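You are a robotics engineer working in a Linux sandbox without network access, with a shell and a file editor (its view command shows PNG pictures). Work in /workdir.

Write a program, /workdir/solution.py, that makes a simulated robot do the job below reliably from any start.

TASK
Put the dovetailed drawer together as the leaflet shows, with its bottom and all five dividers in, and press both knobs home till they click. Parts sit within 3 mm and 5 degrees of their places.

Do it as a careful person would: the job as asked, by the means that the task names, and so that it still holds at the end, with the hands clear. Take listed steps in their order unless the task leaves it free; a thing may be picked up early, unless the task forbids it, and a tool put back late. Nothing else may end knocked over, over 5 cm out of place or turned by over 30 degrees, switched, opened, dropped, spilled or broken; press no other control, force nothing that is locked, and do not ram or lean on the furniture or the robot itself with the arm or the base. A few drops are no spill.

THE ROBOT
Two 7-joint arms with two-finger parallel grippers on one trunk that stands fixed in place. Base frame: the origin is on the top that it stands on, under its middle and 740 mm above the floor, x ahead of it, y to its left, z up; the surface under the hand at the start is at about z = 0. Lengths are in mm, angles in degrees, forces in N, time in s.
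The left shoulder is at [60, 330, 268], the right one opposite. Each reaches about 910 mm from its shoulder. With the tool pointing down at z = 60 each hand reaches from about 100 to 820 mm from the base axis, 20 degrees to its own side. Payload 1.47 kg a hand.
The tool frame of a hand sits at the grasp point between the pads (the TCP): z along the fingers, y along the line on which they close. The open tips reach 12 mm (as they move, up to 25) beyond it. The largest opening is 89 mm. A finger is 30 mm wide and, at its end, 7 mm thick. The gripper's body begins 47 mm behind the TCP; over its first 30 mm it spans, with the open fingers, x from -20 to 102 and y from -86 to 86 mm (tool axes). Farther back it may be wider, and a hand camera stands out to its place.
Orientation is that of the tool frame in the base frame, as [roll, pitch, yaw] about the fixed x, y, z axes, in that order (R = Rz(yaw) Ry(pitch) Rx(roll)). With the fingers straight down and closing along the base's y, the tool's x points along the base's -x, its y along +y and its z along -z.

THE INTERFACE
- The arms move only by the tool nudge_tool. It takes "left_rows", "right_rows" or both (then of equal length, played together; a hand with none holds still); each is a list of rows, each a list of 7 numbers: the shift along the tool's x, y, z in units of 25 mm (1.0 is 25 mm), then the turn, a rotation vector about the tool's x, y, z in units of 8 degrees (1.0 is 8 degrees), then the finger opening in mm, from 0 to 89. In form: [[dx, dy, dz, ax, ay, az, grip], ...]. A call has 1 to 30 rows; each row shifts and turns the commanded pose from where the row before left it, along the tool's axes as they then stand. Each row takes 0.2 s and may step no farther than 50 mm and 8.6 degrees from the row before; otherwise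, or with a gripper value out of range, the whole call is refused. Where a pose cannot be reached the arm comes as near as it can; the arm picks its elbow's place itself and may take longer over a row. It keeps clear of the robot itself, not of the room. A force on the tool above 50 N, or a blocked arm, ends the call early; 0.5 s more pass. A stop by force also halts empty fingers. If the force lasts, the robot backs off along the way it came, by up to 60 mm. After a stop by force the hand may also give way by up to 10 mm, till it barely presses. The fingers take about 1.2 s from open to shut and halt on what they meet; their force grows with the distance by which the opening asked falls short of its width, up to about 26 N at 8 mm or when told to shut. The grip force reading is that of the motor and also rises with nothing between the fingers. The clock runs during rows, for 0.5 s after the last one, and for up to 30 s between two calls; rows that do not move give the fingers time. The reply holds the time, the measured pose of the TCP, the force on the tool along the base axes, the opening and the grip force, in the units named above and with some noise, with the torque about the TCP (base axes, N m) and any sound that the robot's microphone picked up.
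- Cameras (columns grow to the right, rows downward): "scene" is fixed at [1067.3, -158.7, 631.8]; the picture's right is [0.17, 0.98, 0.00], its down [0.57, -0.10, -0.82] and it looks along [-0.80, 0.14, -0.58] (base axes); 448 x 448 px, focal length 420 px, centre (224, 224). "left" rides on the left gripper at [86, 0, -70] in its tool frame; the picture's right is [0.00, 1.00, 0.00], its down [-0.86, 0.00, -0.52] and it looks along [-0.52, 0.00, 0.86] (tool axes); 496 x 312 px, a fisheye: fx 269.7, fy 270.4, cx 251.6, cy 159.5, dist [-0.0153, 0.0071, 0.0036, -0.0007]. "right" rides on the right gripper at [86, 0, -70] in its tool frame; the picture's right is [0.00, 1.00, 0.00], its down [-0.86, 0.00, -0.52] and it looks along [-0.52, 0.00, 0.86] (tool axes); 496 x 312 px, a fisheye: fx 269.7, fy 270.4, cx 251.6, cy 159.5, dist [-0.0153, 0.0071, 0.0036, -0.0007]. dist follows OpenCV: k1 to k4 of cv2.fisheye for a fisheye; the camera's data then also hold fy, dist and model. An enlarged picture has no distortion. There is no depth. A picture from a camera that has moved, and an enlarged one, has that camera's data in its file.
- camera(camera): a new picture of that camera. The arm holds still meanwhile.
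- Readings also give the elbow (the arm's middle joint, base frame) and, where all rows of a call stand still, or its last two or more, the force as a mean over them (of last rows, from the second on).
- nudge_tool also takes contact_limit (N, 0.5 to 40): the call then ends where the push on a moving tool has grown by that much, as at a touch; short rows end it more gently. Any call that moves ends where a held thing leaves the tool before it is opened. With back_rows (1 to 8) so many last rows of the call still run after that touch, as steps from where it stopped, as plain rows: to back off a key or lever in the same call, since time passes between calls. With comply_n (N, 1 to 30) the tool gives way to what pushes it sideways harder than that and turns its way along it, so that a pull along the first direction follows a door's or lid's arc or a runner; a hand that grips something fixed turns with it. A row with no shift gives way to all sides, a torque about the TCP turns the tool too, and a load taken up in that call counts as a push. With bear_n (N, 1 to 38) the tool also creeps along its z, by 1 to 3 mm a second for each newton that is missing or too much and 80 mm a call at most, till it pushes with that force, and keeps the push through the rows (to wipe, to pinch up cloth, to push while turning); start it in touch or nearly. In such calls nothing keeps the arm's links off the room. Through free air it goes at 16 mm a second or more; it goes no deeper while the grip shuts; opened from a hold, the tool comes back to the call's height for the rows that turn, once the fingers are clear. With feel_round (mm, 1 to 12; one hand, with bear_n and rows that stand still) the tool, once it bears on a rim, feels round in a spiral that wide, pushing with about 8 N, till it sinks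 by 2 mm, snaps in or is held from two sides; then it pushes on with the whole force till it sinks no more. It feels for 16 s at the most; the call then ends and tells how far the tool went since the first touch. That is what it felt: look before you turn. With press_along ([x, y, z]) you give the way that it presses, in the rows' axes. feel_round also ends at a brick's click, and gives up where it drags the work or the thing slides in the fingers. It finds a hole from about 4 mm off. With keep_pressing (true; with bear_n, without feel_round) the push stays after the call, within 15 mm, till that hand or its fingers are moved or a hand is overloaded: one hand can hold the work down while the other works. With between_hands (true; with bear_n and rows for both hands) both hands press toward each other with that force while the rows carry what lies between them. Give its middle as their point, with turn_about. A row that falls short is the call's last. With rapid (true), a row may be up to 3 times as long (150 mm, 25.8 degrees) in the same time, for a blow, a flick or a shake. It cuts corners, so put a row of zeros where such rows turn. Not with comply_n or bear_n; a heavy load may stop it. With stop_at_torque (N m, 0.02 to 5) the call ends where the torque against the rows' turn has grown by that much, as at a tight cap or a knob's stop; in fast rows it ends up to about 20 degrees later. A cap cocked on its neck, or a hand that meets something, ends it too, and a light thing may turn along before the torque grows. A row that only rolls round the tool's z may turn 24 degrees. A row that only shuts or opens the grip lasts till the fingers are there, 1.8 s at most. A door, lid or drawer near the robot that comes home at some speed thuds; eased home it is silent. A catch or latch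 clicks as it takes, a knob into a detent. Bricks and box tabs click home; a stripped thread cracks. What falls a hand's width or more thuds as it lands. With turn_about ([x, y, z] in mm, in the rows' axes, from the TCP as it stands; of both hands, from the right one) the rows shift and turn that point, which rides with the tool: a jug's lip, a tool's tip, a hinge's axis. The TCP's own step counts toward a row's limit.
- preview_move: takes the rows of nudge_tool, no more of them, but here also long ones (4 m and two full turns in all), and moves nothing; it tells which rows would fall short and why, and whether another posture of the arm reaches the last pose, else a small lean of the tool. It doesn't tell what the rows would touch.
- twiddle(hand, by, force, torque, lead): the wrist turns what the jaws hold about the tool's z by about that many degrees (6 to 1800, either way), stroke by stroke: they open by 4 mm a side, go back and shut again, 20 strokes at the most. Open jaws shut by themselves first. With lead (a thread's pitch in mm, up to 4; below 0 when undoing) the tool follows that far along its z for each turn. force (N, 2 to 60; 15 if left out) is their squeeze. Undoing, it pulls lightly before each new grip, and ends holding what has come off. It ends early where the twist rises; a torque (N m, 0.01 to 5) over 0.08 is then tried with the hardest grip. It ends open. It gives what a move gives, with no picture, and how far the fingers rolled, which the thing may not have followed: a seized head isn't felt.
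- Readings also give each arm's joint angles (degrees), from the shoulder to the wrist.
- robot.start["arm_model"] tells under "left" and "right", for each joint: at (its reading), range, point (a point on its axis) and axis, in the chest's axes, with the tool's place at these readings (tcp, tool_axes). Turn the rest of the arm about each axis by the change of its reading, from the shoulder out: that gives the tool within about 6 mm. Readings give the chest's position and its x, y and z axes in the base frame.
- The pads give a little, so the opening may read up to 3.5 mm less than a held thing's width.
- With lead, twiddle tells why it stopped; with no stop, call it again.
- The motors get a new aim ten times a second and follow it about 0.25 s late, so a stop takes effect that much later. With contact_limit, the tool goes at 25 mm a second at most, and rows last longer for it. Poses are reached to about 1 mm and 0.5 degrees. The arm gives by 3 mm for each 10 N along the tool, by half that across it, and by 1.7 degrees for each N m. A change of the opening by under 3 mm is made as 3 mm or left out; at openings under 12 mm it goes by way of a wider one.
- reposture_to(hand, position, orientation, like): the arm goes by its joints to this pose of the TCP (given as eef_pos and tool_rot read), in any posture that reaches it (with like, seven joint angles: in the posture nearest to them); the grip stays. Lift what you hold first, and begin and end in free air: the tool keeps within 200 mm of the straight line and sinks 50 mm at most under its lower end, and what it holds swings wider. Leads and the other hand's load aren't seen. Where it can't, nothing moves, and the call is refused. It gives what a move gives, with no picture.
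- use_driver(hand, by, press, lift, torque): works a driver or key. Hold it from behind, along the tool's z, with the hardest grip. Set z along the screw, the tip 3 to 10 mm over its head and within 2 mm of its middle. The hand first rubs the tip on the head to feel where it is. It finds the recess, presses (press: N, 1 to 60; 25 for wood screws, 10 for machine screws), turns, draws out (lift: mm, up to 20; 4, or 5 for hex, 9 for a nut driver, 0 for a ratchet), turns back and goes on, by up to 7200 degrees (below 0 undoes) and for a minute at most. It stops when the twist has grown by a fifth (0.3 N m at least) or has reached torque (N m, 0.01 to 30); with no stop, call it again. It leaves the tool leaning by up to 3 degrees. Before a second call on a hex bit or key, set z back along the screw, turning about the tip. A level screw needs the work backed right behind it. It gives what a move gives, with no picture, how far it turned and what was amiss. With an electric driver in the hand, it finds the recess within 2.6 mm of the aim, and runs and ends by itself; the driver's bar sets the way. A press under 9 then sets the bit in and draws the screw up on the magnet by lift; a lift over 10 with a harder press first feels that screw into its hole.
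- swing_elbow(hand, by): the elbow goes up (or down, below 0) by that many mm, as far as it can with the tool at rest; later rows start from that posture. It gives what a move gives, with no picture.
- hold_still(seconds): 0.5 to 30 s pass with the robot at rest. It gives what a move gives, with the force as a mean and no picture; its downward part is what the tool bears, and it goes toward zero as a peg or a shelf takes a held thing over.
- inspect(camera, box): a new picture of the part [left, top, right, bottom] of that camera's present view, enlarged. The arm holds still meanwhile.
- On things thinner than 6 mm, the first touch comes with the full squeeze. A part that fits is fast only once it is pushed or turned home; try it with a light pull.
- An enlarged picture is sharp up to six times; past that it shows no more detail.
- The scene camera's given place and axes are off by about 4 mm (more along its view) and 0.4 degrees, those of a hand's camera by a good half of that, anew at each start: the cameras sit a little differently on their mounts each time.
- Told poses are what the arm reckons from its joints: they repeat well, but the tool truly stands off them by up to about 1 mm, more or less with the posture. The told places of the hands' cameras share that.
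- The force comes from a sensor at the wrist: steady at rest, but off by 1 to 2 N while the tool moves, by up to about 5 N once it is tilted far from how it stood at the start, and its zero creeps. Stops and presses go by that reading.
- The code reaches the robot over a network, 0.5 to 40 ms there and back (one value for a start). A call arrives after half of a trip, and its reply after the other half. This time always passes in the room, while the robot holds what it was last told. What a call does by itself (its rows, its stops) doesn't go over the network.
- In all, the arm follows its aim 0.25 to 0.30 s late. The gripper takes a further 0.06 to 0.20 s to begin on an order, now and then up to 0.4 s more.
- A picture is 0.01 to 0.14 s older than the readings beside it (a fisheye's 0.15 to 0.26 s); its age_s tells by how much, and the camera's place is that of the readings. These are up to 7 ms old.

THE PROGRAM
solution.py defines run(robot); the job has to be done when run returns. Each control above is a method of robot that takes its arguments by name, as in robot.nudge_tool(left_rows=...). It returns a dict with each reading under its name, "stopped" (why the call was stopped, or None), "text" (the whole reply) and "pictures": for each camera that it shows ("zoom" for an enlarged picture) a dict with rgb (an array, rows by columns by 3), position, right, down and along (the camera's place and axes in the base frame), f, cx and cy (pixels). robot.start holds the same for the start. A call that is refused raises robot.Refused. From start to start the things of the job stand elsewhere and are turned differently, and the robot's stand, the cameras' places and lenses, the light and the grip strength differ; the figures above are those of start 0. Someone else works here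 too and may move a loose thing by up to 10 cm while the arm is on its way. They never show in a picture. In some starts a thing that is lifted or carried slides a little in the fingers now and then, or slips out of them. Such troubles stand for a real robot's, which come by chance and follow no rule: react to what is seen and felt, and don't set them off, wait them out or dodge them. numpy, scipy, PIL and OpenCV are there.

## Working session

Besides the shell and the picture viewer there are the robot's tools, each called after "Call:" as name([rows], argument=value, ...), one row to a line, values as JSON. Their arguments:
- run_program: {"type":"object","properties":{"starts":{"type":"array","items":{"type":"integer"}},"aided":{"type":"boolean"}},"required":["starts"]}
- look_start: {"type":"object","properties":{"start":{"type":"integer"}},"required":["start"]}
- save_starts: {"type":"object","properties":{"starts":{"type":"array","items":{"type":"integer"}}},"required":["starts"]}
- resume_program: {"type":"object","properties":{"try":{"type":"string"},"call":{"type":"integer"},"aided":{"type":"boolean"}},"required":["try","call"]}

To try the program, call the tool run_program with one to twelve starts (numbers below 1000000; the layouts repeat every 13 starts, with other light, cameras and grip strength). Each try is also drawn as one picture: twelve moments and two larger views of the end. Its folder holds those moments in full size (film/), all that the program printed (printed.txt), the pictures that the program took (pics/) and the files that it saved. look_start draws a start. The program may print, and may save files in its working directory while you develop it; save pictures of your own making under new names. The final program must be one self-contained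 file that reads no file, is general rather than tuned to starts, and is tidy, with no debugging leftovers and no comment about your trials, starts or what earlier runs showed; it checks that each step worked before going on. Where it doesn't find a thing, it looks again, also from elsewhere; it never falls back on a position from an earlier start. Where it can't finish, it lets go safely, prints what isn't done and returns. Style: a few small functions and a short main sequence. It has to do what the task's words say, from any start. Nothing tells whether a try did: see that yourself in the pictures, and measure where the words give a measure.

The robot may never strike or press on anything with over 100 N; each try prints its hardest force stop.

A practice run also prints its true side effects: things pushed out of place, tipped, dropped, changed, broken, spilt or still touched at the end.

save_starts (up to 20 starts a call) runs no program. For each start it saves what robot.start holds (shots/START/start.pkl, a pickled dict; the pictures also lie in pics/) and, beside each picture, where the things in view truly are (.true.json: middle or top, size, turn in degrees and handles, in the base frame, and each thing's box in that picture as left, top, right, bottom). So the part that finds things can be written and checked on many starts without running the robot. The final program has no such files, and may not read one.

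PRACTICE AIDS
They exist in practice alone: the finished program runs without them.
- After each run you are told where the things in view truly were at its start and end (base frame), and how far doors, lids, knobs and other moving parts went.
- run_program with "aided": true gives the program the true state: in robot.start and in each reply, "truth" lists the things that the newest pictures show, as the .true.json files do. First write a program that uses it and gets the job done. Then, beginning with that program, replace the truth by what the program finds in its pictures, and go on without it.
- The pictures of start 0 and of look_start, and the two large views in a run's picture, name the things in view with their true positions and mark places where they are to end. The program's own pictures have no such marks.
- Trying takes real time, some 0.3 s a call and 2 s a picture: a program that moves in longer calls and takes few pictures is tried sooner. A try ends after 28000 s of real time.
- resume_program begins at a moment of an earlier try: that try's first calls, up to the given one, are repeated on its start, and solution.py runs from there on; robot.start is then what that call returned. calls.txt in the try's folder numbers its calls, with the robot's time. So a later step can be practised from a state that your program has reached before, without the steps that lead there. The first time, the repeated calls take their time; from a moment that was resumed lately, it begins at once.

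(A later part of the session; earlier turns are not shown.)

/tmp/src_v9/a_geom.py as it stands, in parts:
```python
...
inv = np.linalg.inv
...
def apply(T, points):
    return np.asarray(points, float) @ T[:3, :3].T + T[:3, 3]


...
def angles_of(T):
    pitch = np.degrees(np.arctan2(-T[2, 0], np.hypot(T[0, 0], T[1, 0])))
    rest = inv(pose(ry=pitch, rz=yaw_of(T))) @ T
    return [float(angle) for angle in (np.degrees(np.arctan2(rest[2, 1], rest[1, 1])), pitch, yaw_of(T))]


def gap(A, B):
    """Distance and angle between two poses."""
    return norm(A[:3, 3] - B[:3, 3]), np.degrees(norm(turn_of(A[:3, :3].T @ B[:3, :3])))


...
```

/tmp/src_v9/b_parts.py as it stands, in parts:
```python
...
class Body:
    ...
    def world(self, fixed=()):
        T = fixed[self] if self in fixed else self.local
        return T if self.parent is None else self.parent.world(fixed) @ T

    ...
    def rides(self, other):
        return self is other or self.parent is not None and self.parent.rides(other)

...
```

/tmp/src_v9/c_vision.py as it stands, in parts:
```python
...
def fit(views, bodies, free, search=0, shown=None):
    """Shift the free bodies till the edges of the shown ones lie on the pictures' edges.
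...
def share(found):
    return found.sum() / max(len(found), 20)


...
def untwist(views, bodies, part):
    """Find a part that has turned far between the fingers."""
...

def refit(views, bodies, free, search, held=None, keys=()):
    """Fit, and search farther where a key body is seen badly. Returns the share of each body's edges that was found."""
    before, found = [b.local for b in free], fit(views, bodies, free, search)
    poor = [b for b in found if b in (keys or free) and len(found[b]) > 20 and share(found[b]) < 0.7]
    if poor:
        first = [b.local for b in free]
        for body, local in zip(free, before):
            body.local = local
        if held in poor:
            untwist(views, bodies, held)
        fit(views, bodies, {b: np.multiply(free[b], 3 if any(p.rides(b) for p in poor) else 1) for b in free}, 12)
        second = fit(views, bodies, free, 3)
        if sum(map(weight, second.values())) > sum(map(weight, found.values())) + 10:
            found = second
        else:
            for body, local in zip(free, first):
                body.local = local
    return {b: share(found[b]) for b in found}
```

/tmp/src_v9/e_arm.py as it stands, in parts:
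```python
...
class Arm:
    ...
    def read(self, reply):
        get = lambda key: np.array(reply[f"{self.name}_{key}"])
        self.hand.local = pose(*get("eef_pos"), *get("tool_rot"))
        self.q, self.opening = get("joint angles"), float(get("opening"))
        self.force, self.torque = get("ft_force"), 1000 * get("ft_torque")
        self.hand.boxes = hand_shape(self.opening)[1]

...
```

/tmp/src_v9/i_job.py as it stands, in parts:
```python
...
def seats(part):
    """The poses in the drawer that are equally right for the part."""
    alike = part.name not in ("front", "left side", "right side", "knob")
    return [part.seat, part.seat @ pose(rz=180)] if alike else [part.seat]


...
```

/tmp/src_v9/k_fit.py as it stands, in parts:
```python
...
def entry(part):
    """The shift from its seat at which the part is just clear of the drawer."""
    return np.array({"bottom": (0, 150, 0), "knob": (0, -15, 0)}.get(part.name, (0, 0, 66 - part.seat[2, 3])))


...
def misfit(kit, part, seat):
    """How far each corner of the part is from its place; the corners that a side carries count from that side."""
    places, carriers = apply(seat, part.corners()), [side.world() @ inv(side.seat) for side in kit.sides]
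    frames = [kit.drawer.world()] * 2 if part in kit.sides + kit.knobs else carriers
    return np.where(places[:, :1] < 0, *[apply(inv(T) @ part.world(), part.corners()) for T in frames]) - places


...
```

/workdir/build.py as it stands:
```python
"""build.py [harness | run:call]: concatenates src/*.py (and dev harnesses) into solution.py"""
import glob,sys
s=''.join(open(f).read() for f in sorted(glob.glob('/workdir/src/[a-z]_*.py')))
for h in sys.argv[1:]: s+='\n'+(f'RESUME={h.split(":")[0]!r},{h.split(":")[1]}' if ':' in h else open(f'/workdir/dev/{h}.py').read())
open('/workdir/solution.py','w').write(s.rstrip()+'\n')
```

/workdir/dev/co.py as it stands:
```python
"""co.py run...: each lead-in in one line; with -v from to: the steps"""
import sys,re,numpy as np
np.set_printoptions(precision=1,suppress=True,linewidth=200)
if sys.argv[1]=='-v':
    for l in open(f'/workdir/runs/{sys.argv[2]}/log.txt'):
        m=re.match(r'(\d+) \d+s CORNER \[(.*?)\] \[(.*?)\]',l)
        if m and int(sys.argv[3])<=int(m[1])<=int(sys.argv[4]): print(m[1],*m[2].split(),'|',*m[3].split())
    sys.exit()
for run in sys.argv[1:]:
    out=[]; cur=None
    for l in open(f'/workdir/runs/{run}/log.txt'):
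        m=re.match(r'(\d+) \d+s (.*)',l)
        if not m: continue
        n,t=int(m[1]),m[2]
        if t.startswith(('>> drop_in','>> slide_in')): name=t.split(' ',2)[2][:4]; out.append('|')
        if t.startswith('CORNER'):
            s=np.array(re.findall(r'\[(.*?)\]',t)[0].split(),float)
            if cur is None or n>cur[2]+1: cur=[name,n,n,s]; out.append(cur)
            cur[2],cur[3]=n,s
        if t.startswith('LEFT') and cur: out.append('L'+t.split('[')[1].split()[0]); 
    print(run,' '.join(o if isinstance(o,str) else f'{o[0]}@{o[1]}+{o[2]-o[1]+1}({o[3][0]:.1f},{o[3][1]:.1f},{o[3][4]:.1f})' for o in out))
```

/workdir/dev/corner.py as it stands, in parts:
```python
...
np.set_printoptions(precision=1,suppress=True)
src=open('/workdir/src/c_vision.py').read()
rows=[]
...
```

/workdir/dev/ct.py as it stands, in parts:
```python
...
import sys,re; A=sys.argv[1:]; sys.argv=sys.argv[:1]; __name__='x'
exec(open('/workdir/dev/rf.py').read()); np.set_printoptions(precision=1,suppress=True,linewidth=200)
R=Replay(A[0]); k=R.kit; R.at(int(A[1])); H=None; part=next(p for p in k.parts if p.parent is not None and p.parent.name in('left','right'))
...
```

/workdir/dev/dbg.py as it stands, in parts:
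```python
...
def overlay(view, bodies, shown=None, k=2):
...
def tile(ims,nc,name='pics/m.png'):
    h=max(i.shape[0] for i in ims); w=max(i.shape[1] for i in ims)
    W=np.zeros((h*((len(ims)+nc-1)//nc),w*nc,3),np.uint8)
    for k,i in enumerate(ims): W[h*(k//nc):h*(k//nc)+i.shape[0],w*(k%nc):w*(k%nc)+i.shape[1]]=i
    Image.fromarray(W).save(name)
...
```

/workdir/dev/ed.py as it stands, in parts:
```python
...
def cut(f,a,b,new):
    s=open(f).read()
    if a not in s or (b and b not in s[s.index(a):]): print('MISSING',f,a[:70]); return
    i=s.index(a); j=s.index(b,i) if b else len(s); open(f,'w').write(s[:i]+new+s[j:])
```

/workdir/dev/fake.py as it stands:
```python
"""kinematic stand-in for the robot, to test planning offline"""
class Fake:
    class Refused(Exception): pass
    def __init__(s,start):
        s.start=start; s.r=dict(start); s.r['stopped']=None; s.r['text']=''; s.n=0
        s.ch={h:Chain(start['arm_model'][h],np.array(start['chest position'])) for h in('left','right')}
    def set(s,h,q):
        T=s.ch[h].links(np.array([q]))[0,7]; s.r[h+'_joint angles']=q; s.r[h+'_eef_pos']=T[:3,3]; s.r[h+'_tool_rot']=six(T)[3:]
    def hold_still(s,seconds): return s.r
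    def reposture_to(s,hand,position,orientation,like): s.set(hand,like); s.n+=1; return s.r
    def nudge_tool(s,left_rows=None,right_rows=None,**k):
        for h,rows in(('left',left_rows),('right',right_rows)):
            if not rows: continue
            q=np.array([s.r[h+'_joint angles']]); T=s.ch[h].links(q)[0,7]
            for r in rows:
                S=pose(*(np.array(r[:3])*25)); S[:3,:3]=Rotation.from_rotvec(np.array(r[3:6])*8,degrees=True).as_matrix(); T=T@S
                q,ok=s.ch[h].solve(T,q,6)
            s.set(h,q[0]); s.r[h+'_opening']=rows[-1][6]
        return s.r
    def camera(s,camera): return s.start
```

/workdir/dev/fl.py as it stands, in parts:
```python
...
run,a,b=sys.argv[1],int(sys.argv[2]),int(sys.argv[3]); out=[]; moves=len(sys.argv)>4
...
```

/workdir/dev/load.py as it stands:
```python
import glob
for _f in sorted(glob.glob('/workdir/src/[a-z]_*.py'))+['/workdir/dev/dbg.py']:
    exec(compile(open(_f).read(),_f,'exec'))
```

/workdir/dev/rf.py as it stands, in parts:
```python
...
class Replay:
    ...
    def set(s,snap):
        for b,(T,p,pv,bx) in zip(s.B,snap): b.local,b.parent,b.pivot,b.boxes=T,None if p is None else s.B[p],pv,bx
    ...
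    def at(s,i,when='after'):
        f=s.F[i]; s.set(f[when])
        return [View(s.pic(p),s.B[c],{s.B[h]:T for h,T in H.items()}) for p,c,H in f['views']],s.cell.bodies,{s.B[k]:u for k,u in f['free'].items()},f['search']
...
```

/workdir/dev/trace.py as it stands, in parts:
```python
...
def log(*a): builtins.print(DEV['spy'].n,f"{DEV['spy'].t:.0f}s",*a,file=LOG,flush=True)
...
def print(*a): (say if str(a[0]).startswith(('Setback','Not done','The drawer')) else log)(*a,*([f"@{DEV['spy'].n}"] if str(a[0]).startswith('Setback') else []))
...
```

View /workdir/pics/m.png

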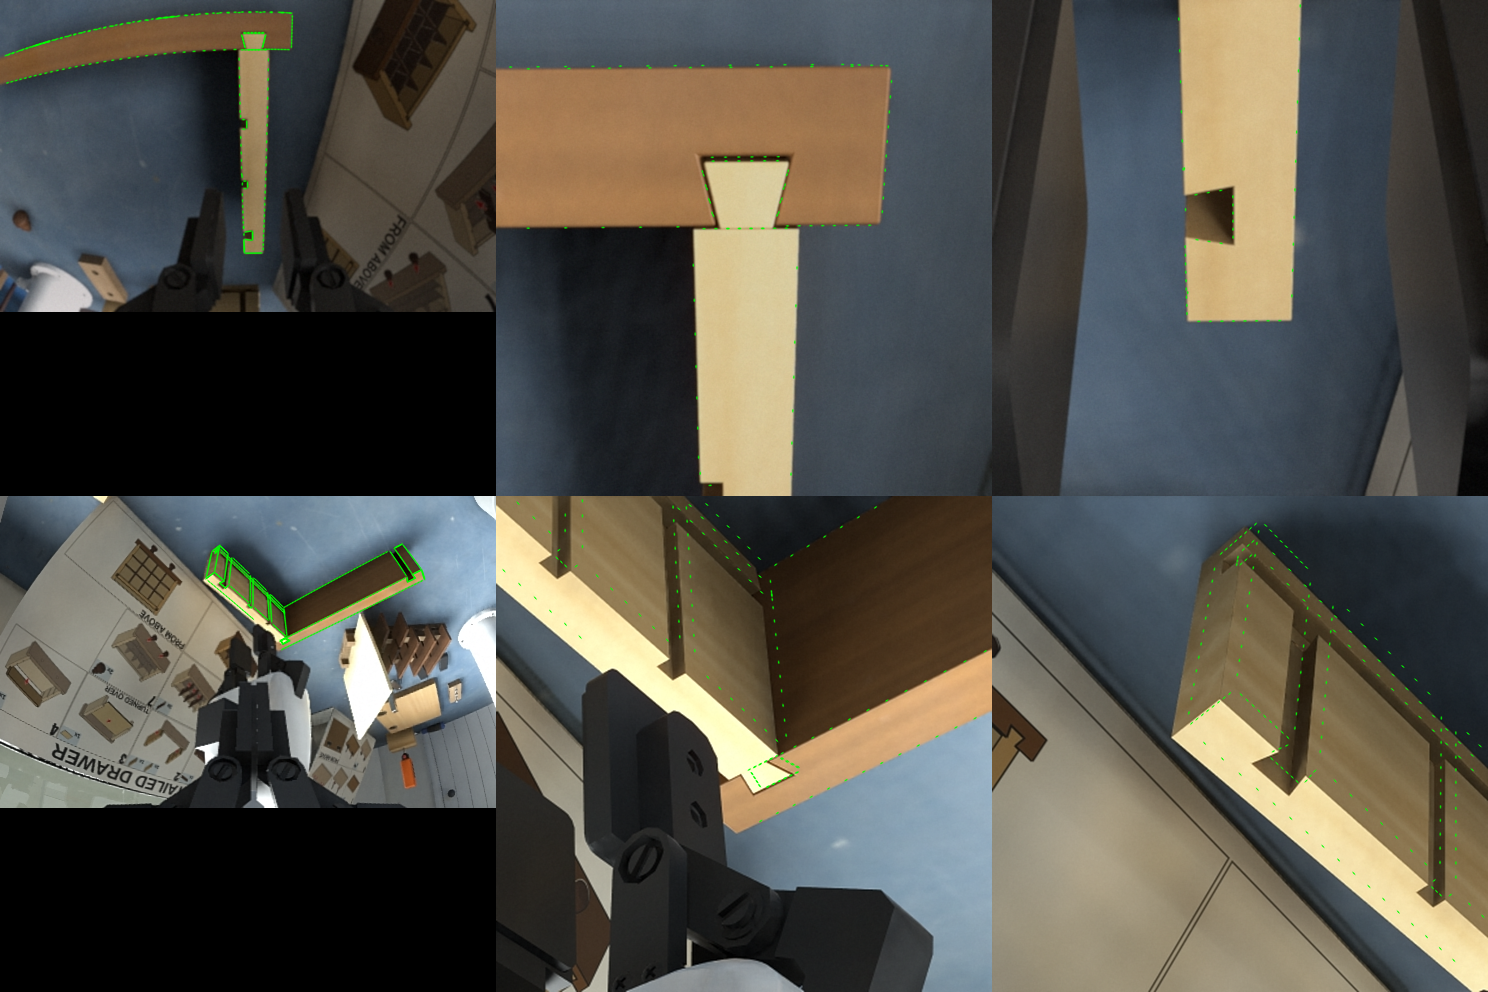

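```bash
cd /workdir; cat > dev/cmp.py <<'E'
"""cmp.py run...: first-level fits, search against local"""
import sys; args=sys.argv[1:]; __name__='x'
exec(open('/workdir/dev/rf.py').read())
import time
for run in args:
    R=Replay(run); out=[]; tot=0
    for i,f in enumerate(R.F):
        if (i and R.F[i-1]['n']==f['n']) or not f['search']: continue
        res=[]
        for s in (f['search'],0):
            V,B,free,_=R.at(i,'before'); r=fit(V,B,free,s); res.append((sum(map(weight,r.values())),{b.name[:2]:round(float(share(v)),2) for b,v in r.items()},[b.local for b in free]))
        tot+=1; d=res[1][0]-res[0][0]
        if d>10: out.append(f"   F{i} n{f['n']} local better by {d:.0f} of {res[1][0]:.0f}: {res[0][1]} -> {res[1][1]} shift {[round(float(gap(a,b)[0]),1) for a,b in zip(res[0][2],res[1][2])]}".replace("'",""))
    print(run,tot,len(out)); print('\n'.join(out),flush=True)
E
(timeout 560 python3 dev/cmp.py 040_start107 040_start112 > /tmp/c1.txt 2>&1 & timeout 560 python3 dev/cmp.py 040_start111 039_start102 > /tmp/c2.txt 2>&1; wait); cat /tmp/c1.txt /tmp/c2.txt | cut -c1-260
```

```text
040_start107 89 7
   F10 n242 local better by 384 of 641: {fr: 0.95, le: 0.46} -> {fr: 0.99, le: 0.89} shift [0.3, 6.0, 0.2]
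   F13 n253 local better by 425 of 619: {fr: 0.93, le: 0.35} -> {fr: 0.97, le: 0.89} shift [0.1, 2.1, 2.7]
   F22 n449 local better by 368 of 644: {fr: 0.94, le: 0.49} -> {fr: 0.99, le: 0.89} shift [0.6, 4.8, 0.4]
   F31 n651 local better by 414 of 649: {fr: 0.94, le: 0.44} -> {fr: 0.99, le: 0.89} shift [0.5, 4.4, 0.3]
   F44 n771 local better by 66 of 512: {fr: 1.0, le: 0.69, ri: 0.84, bo: 0.89} -> {fr: 1.0, le: 0.83, ri: 0.84, bo: 0.91} shift [0.5, 1.1, 0.3, 0.1, 0.8]
   F66 n977 local better by 15 of 931: {fr: 0.96, le: 0.86, ri: 0.85, ba: 0.96, bo: 0.77, lo: 0.9} -> {fr: 0.96, le: 0.87, ri: 0.84, ba: 0.97, bo: 0.76, lo: 0.91} shift [0.0, 0.1, 0.0, 0.0, 0.2]
   F90 n1351 local better by 12 of 1037: {fr: 0.94, le: 0.78, ri: 0.95, ba: 0.76, bo: 0.0, lo: 0.89, sh: 0.9} -> {fr: 0.95, le: 0.78, ri: 0.95, ba: 0.76, bo: 0.0, lo: 0.89, sh: 0.88} shift [0.0, 0.1, 0.0, 0.0, 0.0]
040_start112 88 6
   F14 n272 local better by 13 of 660: {fr: 0.94, le: 0.97, ri: 0.8} -> {fr: 0.95, le: 0.97, ri: 0.82} shift [0.0, 0.1, 0.0, 0.0]
   F25 n346 local better by 197 of 466: {fr: 0.91, le: 0.45, ri: 0.74, bo: 0.7} -> {fr: 0.97, le: 0.82, ri: 0.68, bo: 0.79} shift [2.3, 1.4, 1.7, 1.3, 2.5]
   F37 n500 local better by 55 of 567: {fr: 0.97, le: 0.64, ri: 0.89, bo: 0.85} -> {fr: 0.98, le: 0.82, ri: 0.9, bo: 0.71} shift [0.1, 0.9, 0.1, 0.3, 5.4]
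   F38 n508 local better by 65 of 587: {fr: 0.98, le: 0.68, ri: 0.89, bo: 0.8} -> {fr: 0.99, le: 0.8, ri: 0.89, bo: 0.82} shift [0.1, 0.7, 0.3, 0.1, 0.5]
   F59 n767 local better by 12 of 925: {fr: 0.95, le: 0.83, ri: 0.92, ba: 0.78, bo: 0.87, lo: 0.94} -> {fr: 0.95, le: 0.84, ri: 0.92, ba: 0.79, bo: 0.87, lo: 0.94} shift [0.0, 0.0, 0.0, 0.0, 0.0]
   F64 n824 local better by 13 of 1089: {fr: 0.98, le: 0.92, ri: 0.86, ba: 0.75, bo: 0.73, lo: 0.91} -> {fr: 0.98, le: 0.92, ri: 0.87, ba: 0.76, bo: 0.74, lo: 0.91} shift [0.0, 0.1, 0.0, 0.0, 0.0]
040_start111 95 6
   F10 n331 local better by 538 of 650: {fr: 0.95, le: 0.27} -> {fr: 0.97, le: 0.9} shift [0.6, 6.0, 2.6]
   F22 n547 local better by 397 of 659: {fr: 0.92, le: 0.48} -> {fr: 0.96, le: 0.91} shift [0.7, 6.4, 0.5]
   F31 n755 local better by 381 of 640: {fr: 0.95, le: 0.46} -> {fr: 0.96, le: 0.89} shift [0.8, 6.4, 1.4]
   F57 n1073 local better by 161 of 280: {fr: 0.91, le: 0.31, ri: 0.34, bo: 0.87} -> {fr: 0.93, le: 0.63, ri: 0.85, bo: 0.86} shift [0.2, 2.4, 0.1, 0.7, 0.9]
   F79 n1258 local better by 12 of 191: {lo: 0.96} -> {lo: 0.96} shift [0.6]
   F109 n1752 local better by 10 of 1230: {fr: 0.86, le: 0.91, ri: 0.85, ba: 0.77, bo: 0.83, lo: 0.81, sh: 0.84} -> {fr: 0.86, le: 0.9, ri: 0.87, ba: 0.77, bo: 0.83, lo: 0.81, sh: 0.85} shift [0.0, 0.0, 0.0, 0.0, 0.0]
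039_start102 36 5
   F10 n221 local better by 104 of 522: {fr: 0.93, le: 0.71} -> {fr: 0.92, le: 0.84} shift [0.3, 1.2, 0.7]
   F23 n330 local better by 267 of 458: {fr: 0.88, le: 0.49, ri: 0.56, bo: 0.82} -> {fr: 0.89, le: 0.85, ri: 0.75, bo: 0.84} shift [1.1, 2.9, 1.6, 1.0, 2.7]
   F30 n468 local better by 131 of 356: {fr: 0.9, le: 0.42, ri: 0.81, bo: 0.81} -> {fr: 0.85, le: 0.84, ri: 0.61, bo: 0.61} shift [0.4, 1.1, 1.8, 1.1, 6.2]
   F45 n630 local better by 14 of 636: {fr: 0.92, le: 0.89, ri: 0.86, ba: 0.81, bo: 0.72} -> {fr: 0.92, le: 0.89, ri: 0.87, ba: 0.82, bo: 0.73} shift [0.0, 0.1, 0.0, 0.0, 0.1]
   F46 n640 local better by 29 of 910: {fr: 0.93, le: 0.92, ri: 0.89, ba: 0.78, bo: 0.66} -> {fr: 0.94, le: 0.92, ri: 0.9, ba: 0.79, bo: 0.67} shift [0.0, 0.0, 0.0, 0.0, 0.1]
```

```bash
cd /workdir; python3 - <<'E'
exec(open('/workdir/dev/ed.py').read())
cut('src/c_vision.py','def refit(',None,'''def refit(views, bodies, free, search, held=None, keys=()):
    """Take the best of three fits: from where the bodies should be, with a search, and with a wide one if a key body is seen badly.

    Returns the share of each body's edges that was found.
    """
    def place(poses):
        for body, local in zip(free, poses):
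            body.local = local

    def better(best, found, handicap=0):
        result = sum(map(weight, found.values())) - handicap, found, [b.local for b in free]
        place(before)
        return max(best, result, key=lambda entry: entry[0])

    before, best = [b.local for b in free], (-np.inf,)
    for reach in {0, search}:
        best = better(best, fit(views, bodies, free, reach))
    poor = [b for b, found in best[1].items() if b in (keys or free) and len(found) > 20 and share(found) < 0.7]
    if poor:
        if held in poor:
            untwist(views, bodies, held)
        fit(views, bodies, {b: np.multiply(free[b], 3 if any(p.rides(b) for p in poor) else 1) for b in free}, 12)
        best = better(best, fit(views, bodies, free, 3), 10)
    place(best[2])
    return {b: share(found) for b, found in best[1].items()}


''')
E
python3 dev/co.py 040_start111 040_start112 | cut -c1-200; python3 dev/fl.py 040_start111 820 1100 | cut -c1-200;  python3 dev/fl.py 040_start112 320 560 | cut -c1-200; python3 dev/co.py -v 040_start112 360 476 | awk '$10+$13>0.85 || NR==1' | cut -c1-80 | head -30
```

```text
040_start111 | | | | | bott@902+56(3.8,-3.0,-3.0) | bott@1019+44(-0.7,0.3,0.9) L-0.4 | L-0.5 | long@1200+29(-0.2,-0.2,-0.3) L0.1 | long@1300+32(-0.4,0.2,0.4) L0.2 | shor@1404+32(-0.4,-0.4,-0.2) L20.3 
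040_start112 | | | bott@379+76(-1.0,0.4,2.9) L7.1 | bott@531+44(-0.6,0.9,1.3) L-0.1 | L-0.3 | long@726+32(-0.3,-0.3,-0.1) L0.2 | long@841+32(-0.4,0.1,-0.2) L0.2 | shor@943+32(-0.6,-0.2,-0.2) L19.1 L-0
827 F40/6v fro .96 ls .97 rs .88
827 PROUD right side [0.3 0.5] 0.6
828 >> slide_in_bottom bottom
828 >> pick right bottom
838 F43/3v bot .62
843 F44/3v bot .76
858 F45/1v fro 1 ls 1 rs .85
871 F46/5v fro .97 ls .85 rs .73 bot .82
878 F47/5v fro .99 ls .86 rs .86 bot .86
886 F48/5v fro .82 ls .71 rs .88 bot .82
897 F49/6v fro .98 ls .84 rs .85 bot .78
962 Setback: the bottom does not go in @962
962 >> stand_clear
965 >> slide_in_bottom bottom
971 F50/1v fro .96 ls .99 rs .87
988 F53/5v fro .99 ls .92 rs .86 bot .81
995 F54/5v fro .99 ls .92 rs .86 bot .76
1004 F55/6v fro .91 ls .95 rs .91 bot .84
1014 F56/6v fro .91 ls .93 rs .92 bot .81
1073 F57/5v fro .91 ls .31 rs .34 bot .87
1073 LEFT bottom [-0.4 0.4] 2.7
1081 F58/1v fro 1 ls .98 rs .88 bot 1
1081 >> drop_in back
1081 >> pick left back
1091 F61/3v bac .73
1096 F62/3v bac .73
332 F24/1v fro 1 ls .98 rs .99
346 F25/6v fro .91 ls .45 rs .74 bot .70
354 F28/6v fro .98 ls .69 rs .89 bot .69
363 F31/6v fro .97 ls .69 rs .94 bot .69
374 F34/6v fro .96 ls .68 rs .78 bot .67
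465 F35/5v fro .97 ls .62 rs .83 bot .85
465 LEFT bottom [7.1 6.9] 2.2
466 FEEL 7.1 6.8 [0.1 3 1.4]
467 FEEL 7.1 6.7 [-0.5 2.9 0.9]
468 FEEL 7.1 6.6 [1 1.7 0.3]
470 FEEL 7.1 6.6 [-0.3 3.1 0.9]
476 Setback: the bottom does not go in @476
476 >> stand_clear
479 >> slide_in_bottom bottom
487 F36/1v fro .99 ls .97 rs .99
500 F37/6v fro .97 ls .64 rs .89 bot .85
508 F38/6v fro .98 ls .68 rs .89 bot .80
517 F39/6v fro 1 ls .86 rs .89 bot .82
526 F40/6v fro .99 ls .85 rs .91 bot .83
379 2.8 0.6 0. 2.8 0.6 0. | -0.1 0. -0.4 -0.1 0.1 0.3
395 2.8 -0.7 -7. 2.8 -0.7 0. | 0.1 0.6 0.2 0.1 0.3 0.
400 2.8 -0.7 -12. 2.8 -0.7 0. | -0.1 0.6 -0.2 -0.1 0.4 0.4
401 2.8 -0.7 -13. 2.8 -0.7 0. | -0. 0.5 -0. -0. 0.5 0.6
402 2.8 -0.7 -14. 2.8 -0.7 0. | 0.1 0.5 0.4 0.1 0.4 -0.3
403 2.8 -0.7 -15. 2.8 -0.7 0. | 0.1 0.6 0.2 0.1 0.5 -0.2
405 2. -0.7 -16. 2. -0.7 0. | -0. 0.5 -0.1 -0. 0.4 0.1
409 -1.1 -0.7 -16. -1.1 -0.7 0. | -0. 0.6 -0.3 -0. 0.3 0.6
410 -1.9 -0.7 -16. -1.9 -0.7 0. | -0. 1. -0.3 -0. 0.3 0.6
411 -1.9 -0.7 -16. -1.9 -0.7 0. | -0. 0.9 -0.3 -0. 0.3 0.5
412 -1.9 -0.7 -16. -1.9 -0.7 -1. | -0. 0.8 -0.3 -0. 0.4 0.4
413 -1.9 -0.7 -16. -1.9 -0.7 -2. | -0. 0.8 0.1 -0. 0.3 2.
414 -1.9 -0.7 -16. -1.9 -0.7 0.5 | -0. 0.7 0. -0. 0.4 0.3
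415 -1.9 -0.7 -16. -1.9 0.6 0.5 | -0. 0.7 -0.2 -0. 0.4 0.3
416 -1.9 -0.7 -16. -1.9 0.6 -0.5 | 0. 0.7 -0.1 0. 0.4 -0.
417 -1.9 -0.7 -16. -1.9 0.6 -1.5 | 0.1 0.6 0.3 0.1 0.3 0.6
418 -1.9 -0.7 -16. -1.9 0.6 -2.5 | -0.1 0.7 -0.1 -0.1 0.4 2.6
419 -1.9 -0.7 -16. -1.9 0.6 0. | 0.1 0.6 -0.1 0.1 0.3 -0.3
422 -1.9 -0.7 -16. -1.9 -2. -2. | -0.2 1. -0.2 -0.2 0.5 2.2
423 -1.9 -0.7 -16. -1.9 -2. 0.5 | 0.1 0.7 -0.2 0.1 0.4 -0.2
424 -2.9 -0.7 -16. -2.9 -0.1 0.5 | -0.1 0.7 -0.6 -0.1 0.3 0.8
426 -2.9 -0.7 -16. -2.9 -0.1 -1.5 | -0. 1. 0. -0. 0.4 1.2
427 -2.9 -0.7 -16. -2.9 -0.1 1. | -0. 0.8 -0.2 -0. 0.2 0.3
428 -2.9 -0.7 -16. -2.9 -1.3 1. | -0. 1. -0.7 -0. 0.4 0.3
429 -2.9 -0.7 -16. -2.9 -1.3 0. | -0.1 1.1 -0.3 -0.1 0.4 0.5
430 -2.9 -0.7 -16. -2.9 -1.3 -1. | -0.1 1.1 -0.7 -0.1 0.3 1.1
431 -2.9 -0.7 -16. -2.9 -1.3 -2. | -0.1 1.2 0.1 -0.1 0.1 1.7
432 -2.9 -0.7 -16. -2.9 -1.3 0.5 | -0.1 1. -0.4 -0.1 0.5 0.3
433 -2.9 -0.7 -16. -2.9 1.7 0.5 | -0.1 0.7 -0.6 -0.1 0.3 0.3
434 -2.9 -0.7 -16. -2.9 1.7 -0.5 | -0.2 0.6 -0.9 -0.2 0.3 0.7
```

```bash
cd /workdir; python3 build.py trace; cat > /tmp/t4.py <<'E'
import sys,re; args=sys.argv[1:]; __name__='x'
exec(open('/workdir/dev/rf.py').read())
np.set_printoptions(precision=1,suppress=True)
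for d in sorted(glob.glob('/workdir/runs/040_*')+glob.glob('/workdir/runs/038_*'))[int(args[0])::2]:
    ns=[int(l.split()[0]) for l in open(d+'/log.txt') if 'LEFT bottom' in l]
    if not ns: continue
    R=Replay(os.path.basename(d)); k=R.kit
    for n in ns:
        idx=[i for i,f in enumerate(R.F) if f['n']==n]
        def left():
            e=min((misfit(k,k.bottom,s) for s in seats(k.bottom)),key=lambda e:abs(e).max()); return e[:,1].mean().round(1),abs(e[:,[0,2]]).max().round(1)
        R.set(R.F[idx[0]]['before']); a=left()
        R.set(R.F[idx[-1]]['after']); b=left()
        V,B,free,s=R.at(idx[0],'before'); seen=refit(V,B,free,s,k.bottom,[k.front,k.bottom]); c=left()
        print(os.path.basename(d),n,'travel',np.array(a),'old',np.array(b),'new',np.array(c),np.array(list(seen.values()))*100//1,flush=True)
E
(python3 /tmp/t4.py 0 > /tmp/c1.txt 2>&1 & python3 /tmp/t4.py 1 > /tmp/c2.txt 2>&1; wait); sort /tmp/c1.txt /tmp/c2.txt | cut -c1-200
```

```text
038_start82 597 travel [2.7 2. ] old [4.8 1.7] new [4.  1.4] [98. 94. 82. 88.]
038_start83 669 travel [1.2 2.2] old [2.7 1.8] new [1.8 3.6] [95. 63. 80. 96.]
038_start84 438 travel [2.  2.7] old [3.  0.9] new [3.  0.9] [90. 96. 91. 74.]
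038_start85 442 travel [3.  3.1] old [3.3 1.6] new [3.3 1.6] [97. 95. 87. 88.]
038_start86 457 travel [-0.4  1.7] old [1.7 1.1] new [1.6 1.3] [98. 93. 77. 93.]
038_start87 435 travel [3.  2.3] old [5.  2.4] new [4.3 1.5] [99. 88. 88. 91.]
038_start88 435 travel [0.2 3.3] old [1.3 3.1] new [1.9 2.8] [91. 83. 80. 79.]
038_start89 454 travel [0.9 2.8] old [0.8 2.7] new [0.8 2.7] [86. 69. 90. 85.]
038_start90 430 travel [1.8 2.3] old [3.1 2.2] new [3.1 2.2] [100.  92.  84.  89.]
038_start92 626 travel [0.4 2.5] old [0.1 4. ] new [2.8 2.5] [93. 79. 62. 88.]
038_start93 446 travel [-0.2  2.4] old [1.8 1. ] new [1.8 1. ] [98. 81. 82. 90.]
040_start107 861 travel [-0.5  2.3] old [0.9 1.5] new [0.9 1.5] [100.  82.  88.  91.]
040_start108 492 travel [1.6 1.8] old [2.5 4.1] new [3.1 2. ] [91. 88. 88. 86.]
040_start109 680 travel [0.1 3. ] old [-0.8  1.7] new [1.2 1.1] [99. 81. 95. 91.]
040_start110 481 travel [1.4 2.8] old [3.1 2.5] new [3.1 1.7] [98. 88. 89. 91.]
040_start111 1073 travel [-1.8  3.1] old [0.  2.7] new [-0.3  1.9] [93. 62. 84. 86.]
040_start112 465 travel [6.2 5. ] old [7.1 2.2] new [7.1 2.2] [97. 61. 83. 84.]
040_start112 585 travel [2.  1.7] old [1.  2.6] new [2.5 1.7] [96. 80. 85. 81.]
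040_start113 418 travel [1.3 1.5] old [1.6 3. ] new [2.6 2.3] [94. 59. 79. 85.]
040_start114 436 travel [1.6 2.1] old [2.4 2. ] new [2.1 2.2] [99. 94. 87. 80.]
040_start115 416 travel [1.4 1.9] old [2.5 1.5] new [2.4 1.7] [87. 83. 95. 90.]
040_start116 429 travel [0.1 2. ] old [-1.1  4.3] new [1.3 3.1] [90. 66. 82. 88.]
040_start117 460 travel [2.8 2. ] old [3.9 2.3] new [4.3 1.8] [87. 92. 87. 93.]
040_start118 627 travel [118.9   3. ] old [120.9   7.9] new [120.9   7.9] [98. 62. 72. 71.]
040_start118 639 travel [2.1 4.2] old [1.8 3.6] new [0.7 1.7] [99. 78. 92. 86.]
```

```bash
cd /workdir; python3 dev/co.py -v 040_start111 902 960 | cut -c1-80 | head -24; grep -A4 -E "FIT#(47|48|49) " runs/040_start111/log.txt | grep FIT | cut -c1-330; python3 dev/rf.py 040_start111 49
```

```text
902 2.8 0.6 0. 2.8 0.6 0. | -0.1 -0.1 -0.5 -0.1 -0.1 0.3
903 2.8 0.6 -1. 2.8 0.6 0. | -0.3 0.2 -1. -0.3 0.1 0.9
904 2.8 0.6 -2. 2.8 0.6 0. | -0.2 0.2 -0.6 -0.2 0.1 0.5
905 2.8 0.6 -3. 2.8 0.6 0. | -0.2 -0.1 -0.9 -0.2 -0.1 0.4
906 2.8 0.6 -4. 2.8 0.6 0. | -0.2 -0.3 -0.6 -0.2 -0.2 0.5
907 2.8 0.6 -5. 2.8 0.6 0. | -0.1 -0.2 -0.3 -0.1 -0.1 0.4
908 2.8 0.6 -6. 2.8 0.6 0. | -0.2 -0.1 -1. -0.2 -0.1 0.4
909 2.8 0.6 -7. 2.8 0.6 0. | -0.2 -0.1 -0.8 -0.2 -0. 0.3
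910 2.8 0.6 -8. 2.8 0.6 0. | -0.1 -0.1 0.9 -0.1 -0. 0.5
911 2.8 0.6 -5.5 2.8 0.6 0. | -0.4 -0.1 -1.4 -0.4 -0.1 0.9
912 2.8 1.9 -5.5 2.8 1.9 0. | -0.1 0. -0.6 -0.1 0. 0.1
913 2.8 1.9 -6.5 2.8 1.9 0. | 0. 0. -0.1 0. 0. -0.3
914 2.8 1.9 -7.5 2.8 1.9 0. | 0. -0. 0.6 0. 0. 0.1
915 2.8 1.9 -8.5 2.8 1.9 0. | -0.2 0.2 0.3 -0.2 0.2 0.6
916 2.8 1.9 -9.5 2.8 1.9 0. | 0. 0.2 2.3 0. 0.1 0.
917 2.8 1.9 -7. 2.8 1.9 0. | -0.2 -0.1 -0.7 -0.2 -0. 0.3
918 2.8 -0.7 -7. 2.8 -0.7 0. | 0. -0. -0.4 0. 0. -0.4
919 2.8 -0.7 -8. 2.8 -0.7 0. | -0.1 -0. 0.4 -0.1 -0. 0.2
920 2.8 -0.7 -9. 2.8 -0.7 0. | 0. -0.3 2.7 0. -0.1 0.2
921 2.8 -0.7 -6.5 2.8 -0.7 0. | -0.1 0. -0.7 -0.1 0. 0.1
922 3.8 1.2 -6.5 3.8 1.2 0. | -0.2 -0.1 -0.8 -0.2 -0. 0.2
923 3.8 1.2 -7.5 3.8 1.2 0. | -0.1 -0.1 0.5 -0.1 -0.1 0.4
924 3.8 1.2 -5. 3.8 1.2 0. | -0.4 -0.2 -1.2 -0.4 -0.1 0.9
925 3.8 0. -5. 3.8 0. 0. | -0.3 0. -1.2 -0.3 -0. 0.7
878 1452s FIT#47 5 views; drawer: moved [ 0.1  0.4  0.2  0.2 -0.1  0.7]; witness: moved [-0.7 -0.3  0.5 -0.   0.1  0. ]; left side: moved [-0.  -0.  -0.   0.2  0.1 -0.6]; right side: moved [-0.  -0.  -0.1 -0.3  0.1 -0.1]; bottom: moved [-0.1  0.   0.3 -0.  -0.  -0. ];
886 1458s FIT#48 5 views; drawer: moved [ 0.5  0.4  0.2  0.4 -0.   0.2]; witness: moved [-0.8  0.9  0.1  0.3  0.4  0. ]; left side: moved [-0.  -0.   0.2  0.1 -0.2  0.1]; right side: moved [ 0.   0.  -1.   0.  -0.1  0.1]; bottom: moved [ 0.7 -0.   0.7 -0.  -0.4  0.1];
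897 1463s FIT#49 6 views; drawer: moved [ 0.2 -0.2  0.  -0.  -0.1  0.3]; witness: moved [-0.7  0.1  0.4 -0.   0.2 -0.1]; left side: moved [ 0.   0.  -1.1  0.3 -0.4 -0.2]; right side: moved [ 0.  -0.  -0.5  0.1 -0.1 -0.1]; bottom: moved [ 0.8 -0.  -0.1 -0.2 -0.3  0.2];
```

View /workdir/pics/m.png

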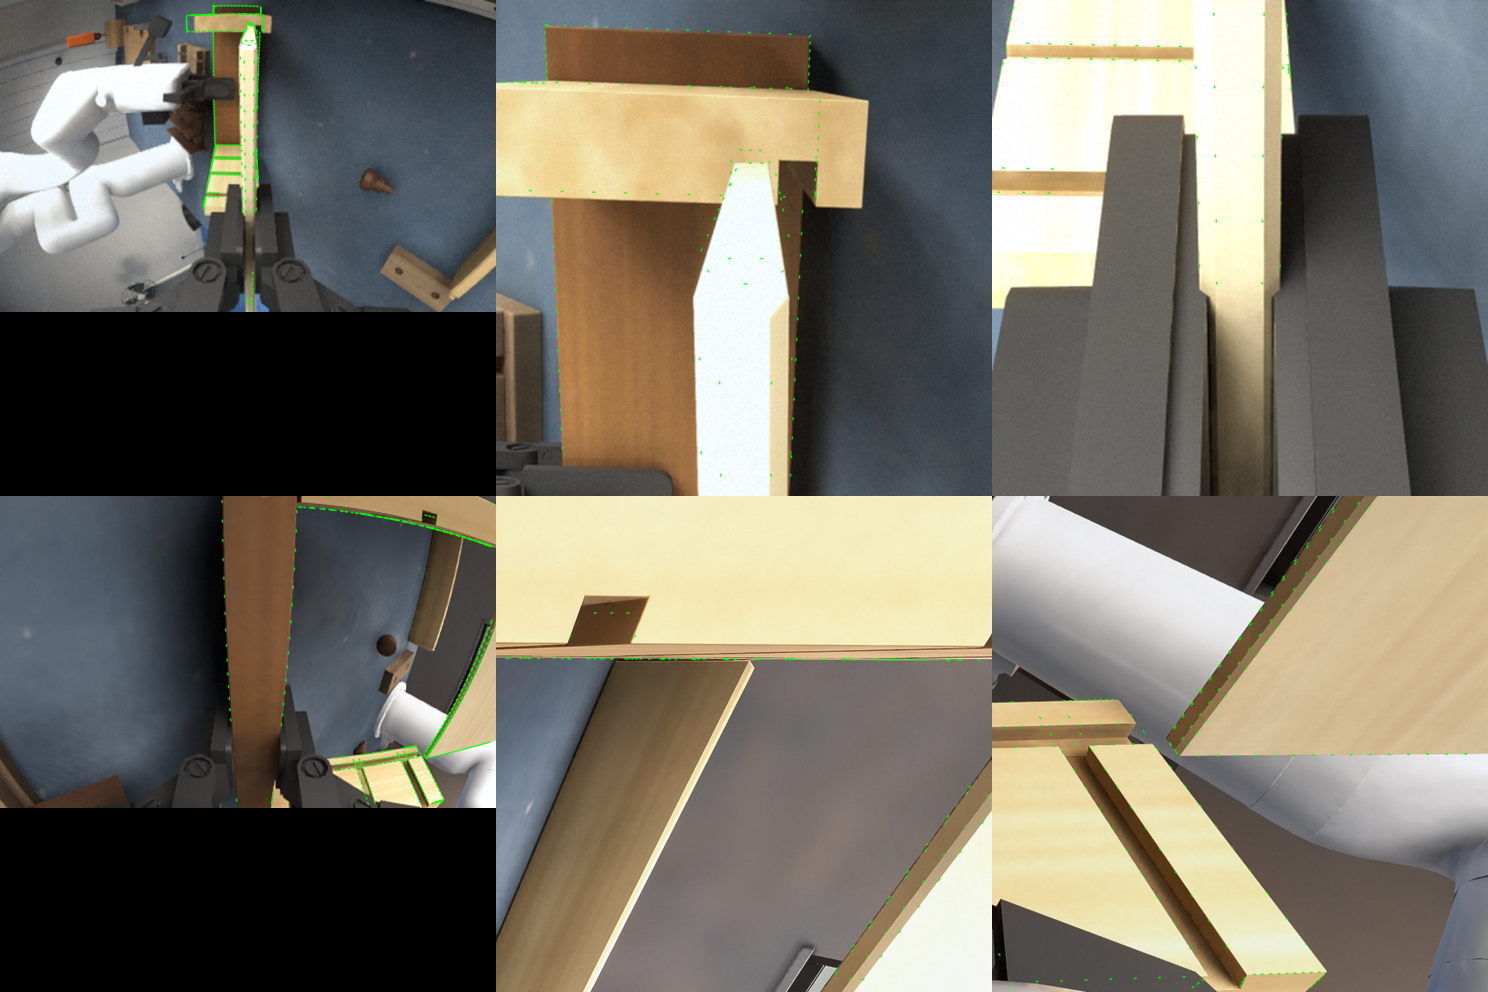

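```bash
cd /workdir; cat > /tmp/t5.py <<'E'
import sys,re; args=sys.argv[1:]; __name__='x'
exec(open('/workdir/dev/rf.py').read())
np.set_printoptions(precision=1,suppress=True,linewidth=200)
R=Replay(args[0]); k=R.kit; carry=None; ims=[]
def rear(): return np.array([apply(s.world(),(76,0,10)) for s in k.sides])
for i in map(int,args[1:]):
    R.set(R.F[i]['after']); old=rear(); W=k.drawer.world()
    V,B,free,s=R.at(i,'before')
    if carry:
        for b in carry: b.local=carry[b]
    seen=refit(V,B,free,s,k.bottom,[k.front,k.bottom]); carry={b:b.local for b in free}
    print(i,s,(rear()-old)@W[:3,:3],np.array(list(seen.values()))*100//1,'sag',[np.array(angles_of(inv(x.seat)@x.local)) for x in k.sides])
    ims+=[overlay(v,B,k.sides+[k.front,k.bottom],1) for v in V[:3]]
tile(ims,3)
E
python3 /tmp/t5.py 040_start111 46 47 48 49 | tr -d '\n' | sed 's/\] *\([0-9][0-9] [0-9] \)/]\n\1/g'
```

```text
46 6 [[0. 0. 0.] [0. 0. 0.]] [96. 85. 72. 82.] sag [array([ 0.2, -0.3,  0.7]), array([0.1, 1.5, 0.6])]
47 3 [[0. 0. 0.] [0. 0. 0.]] [99. 86. 86. 85.] sag [array([ 0.4, -0.2,  0.1]), array([-0.2,  1.6,  0.4])]
48 4 [[-0.  -0.2 -2. ] [-0.   0.  -0. ]] [91. 75. 87. 80.] sag [array([ 0.4, -0.1,  0.2]), array([-0.2,  1.5,  0.5])]
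49 0 [[ 0.   0.1 -1.5] [ 0.   0.   0. ]] [94. 82. 85. 77.] sag [array([ 0.8, -0.4,  0. ]), array([-0.2,  1.3,  0.4])]
```

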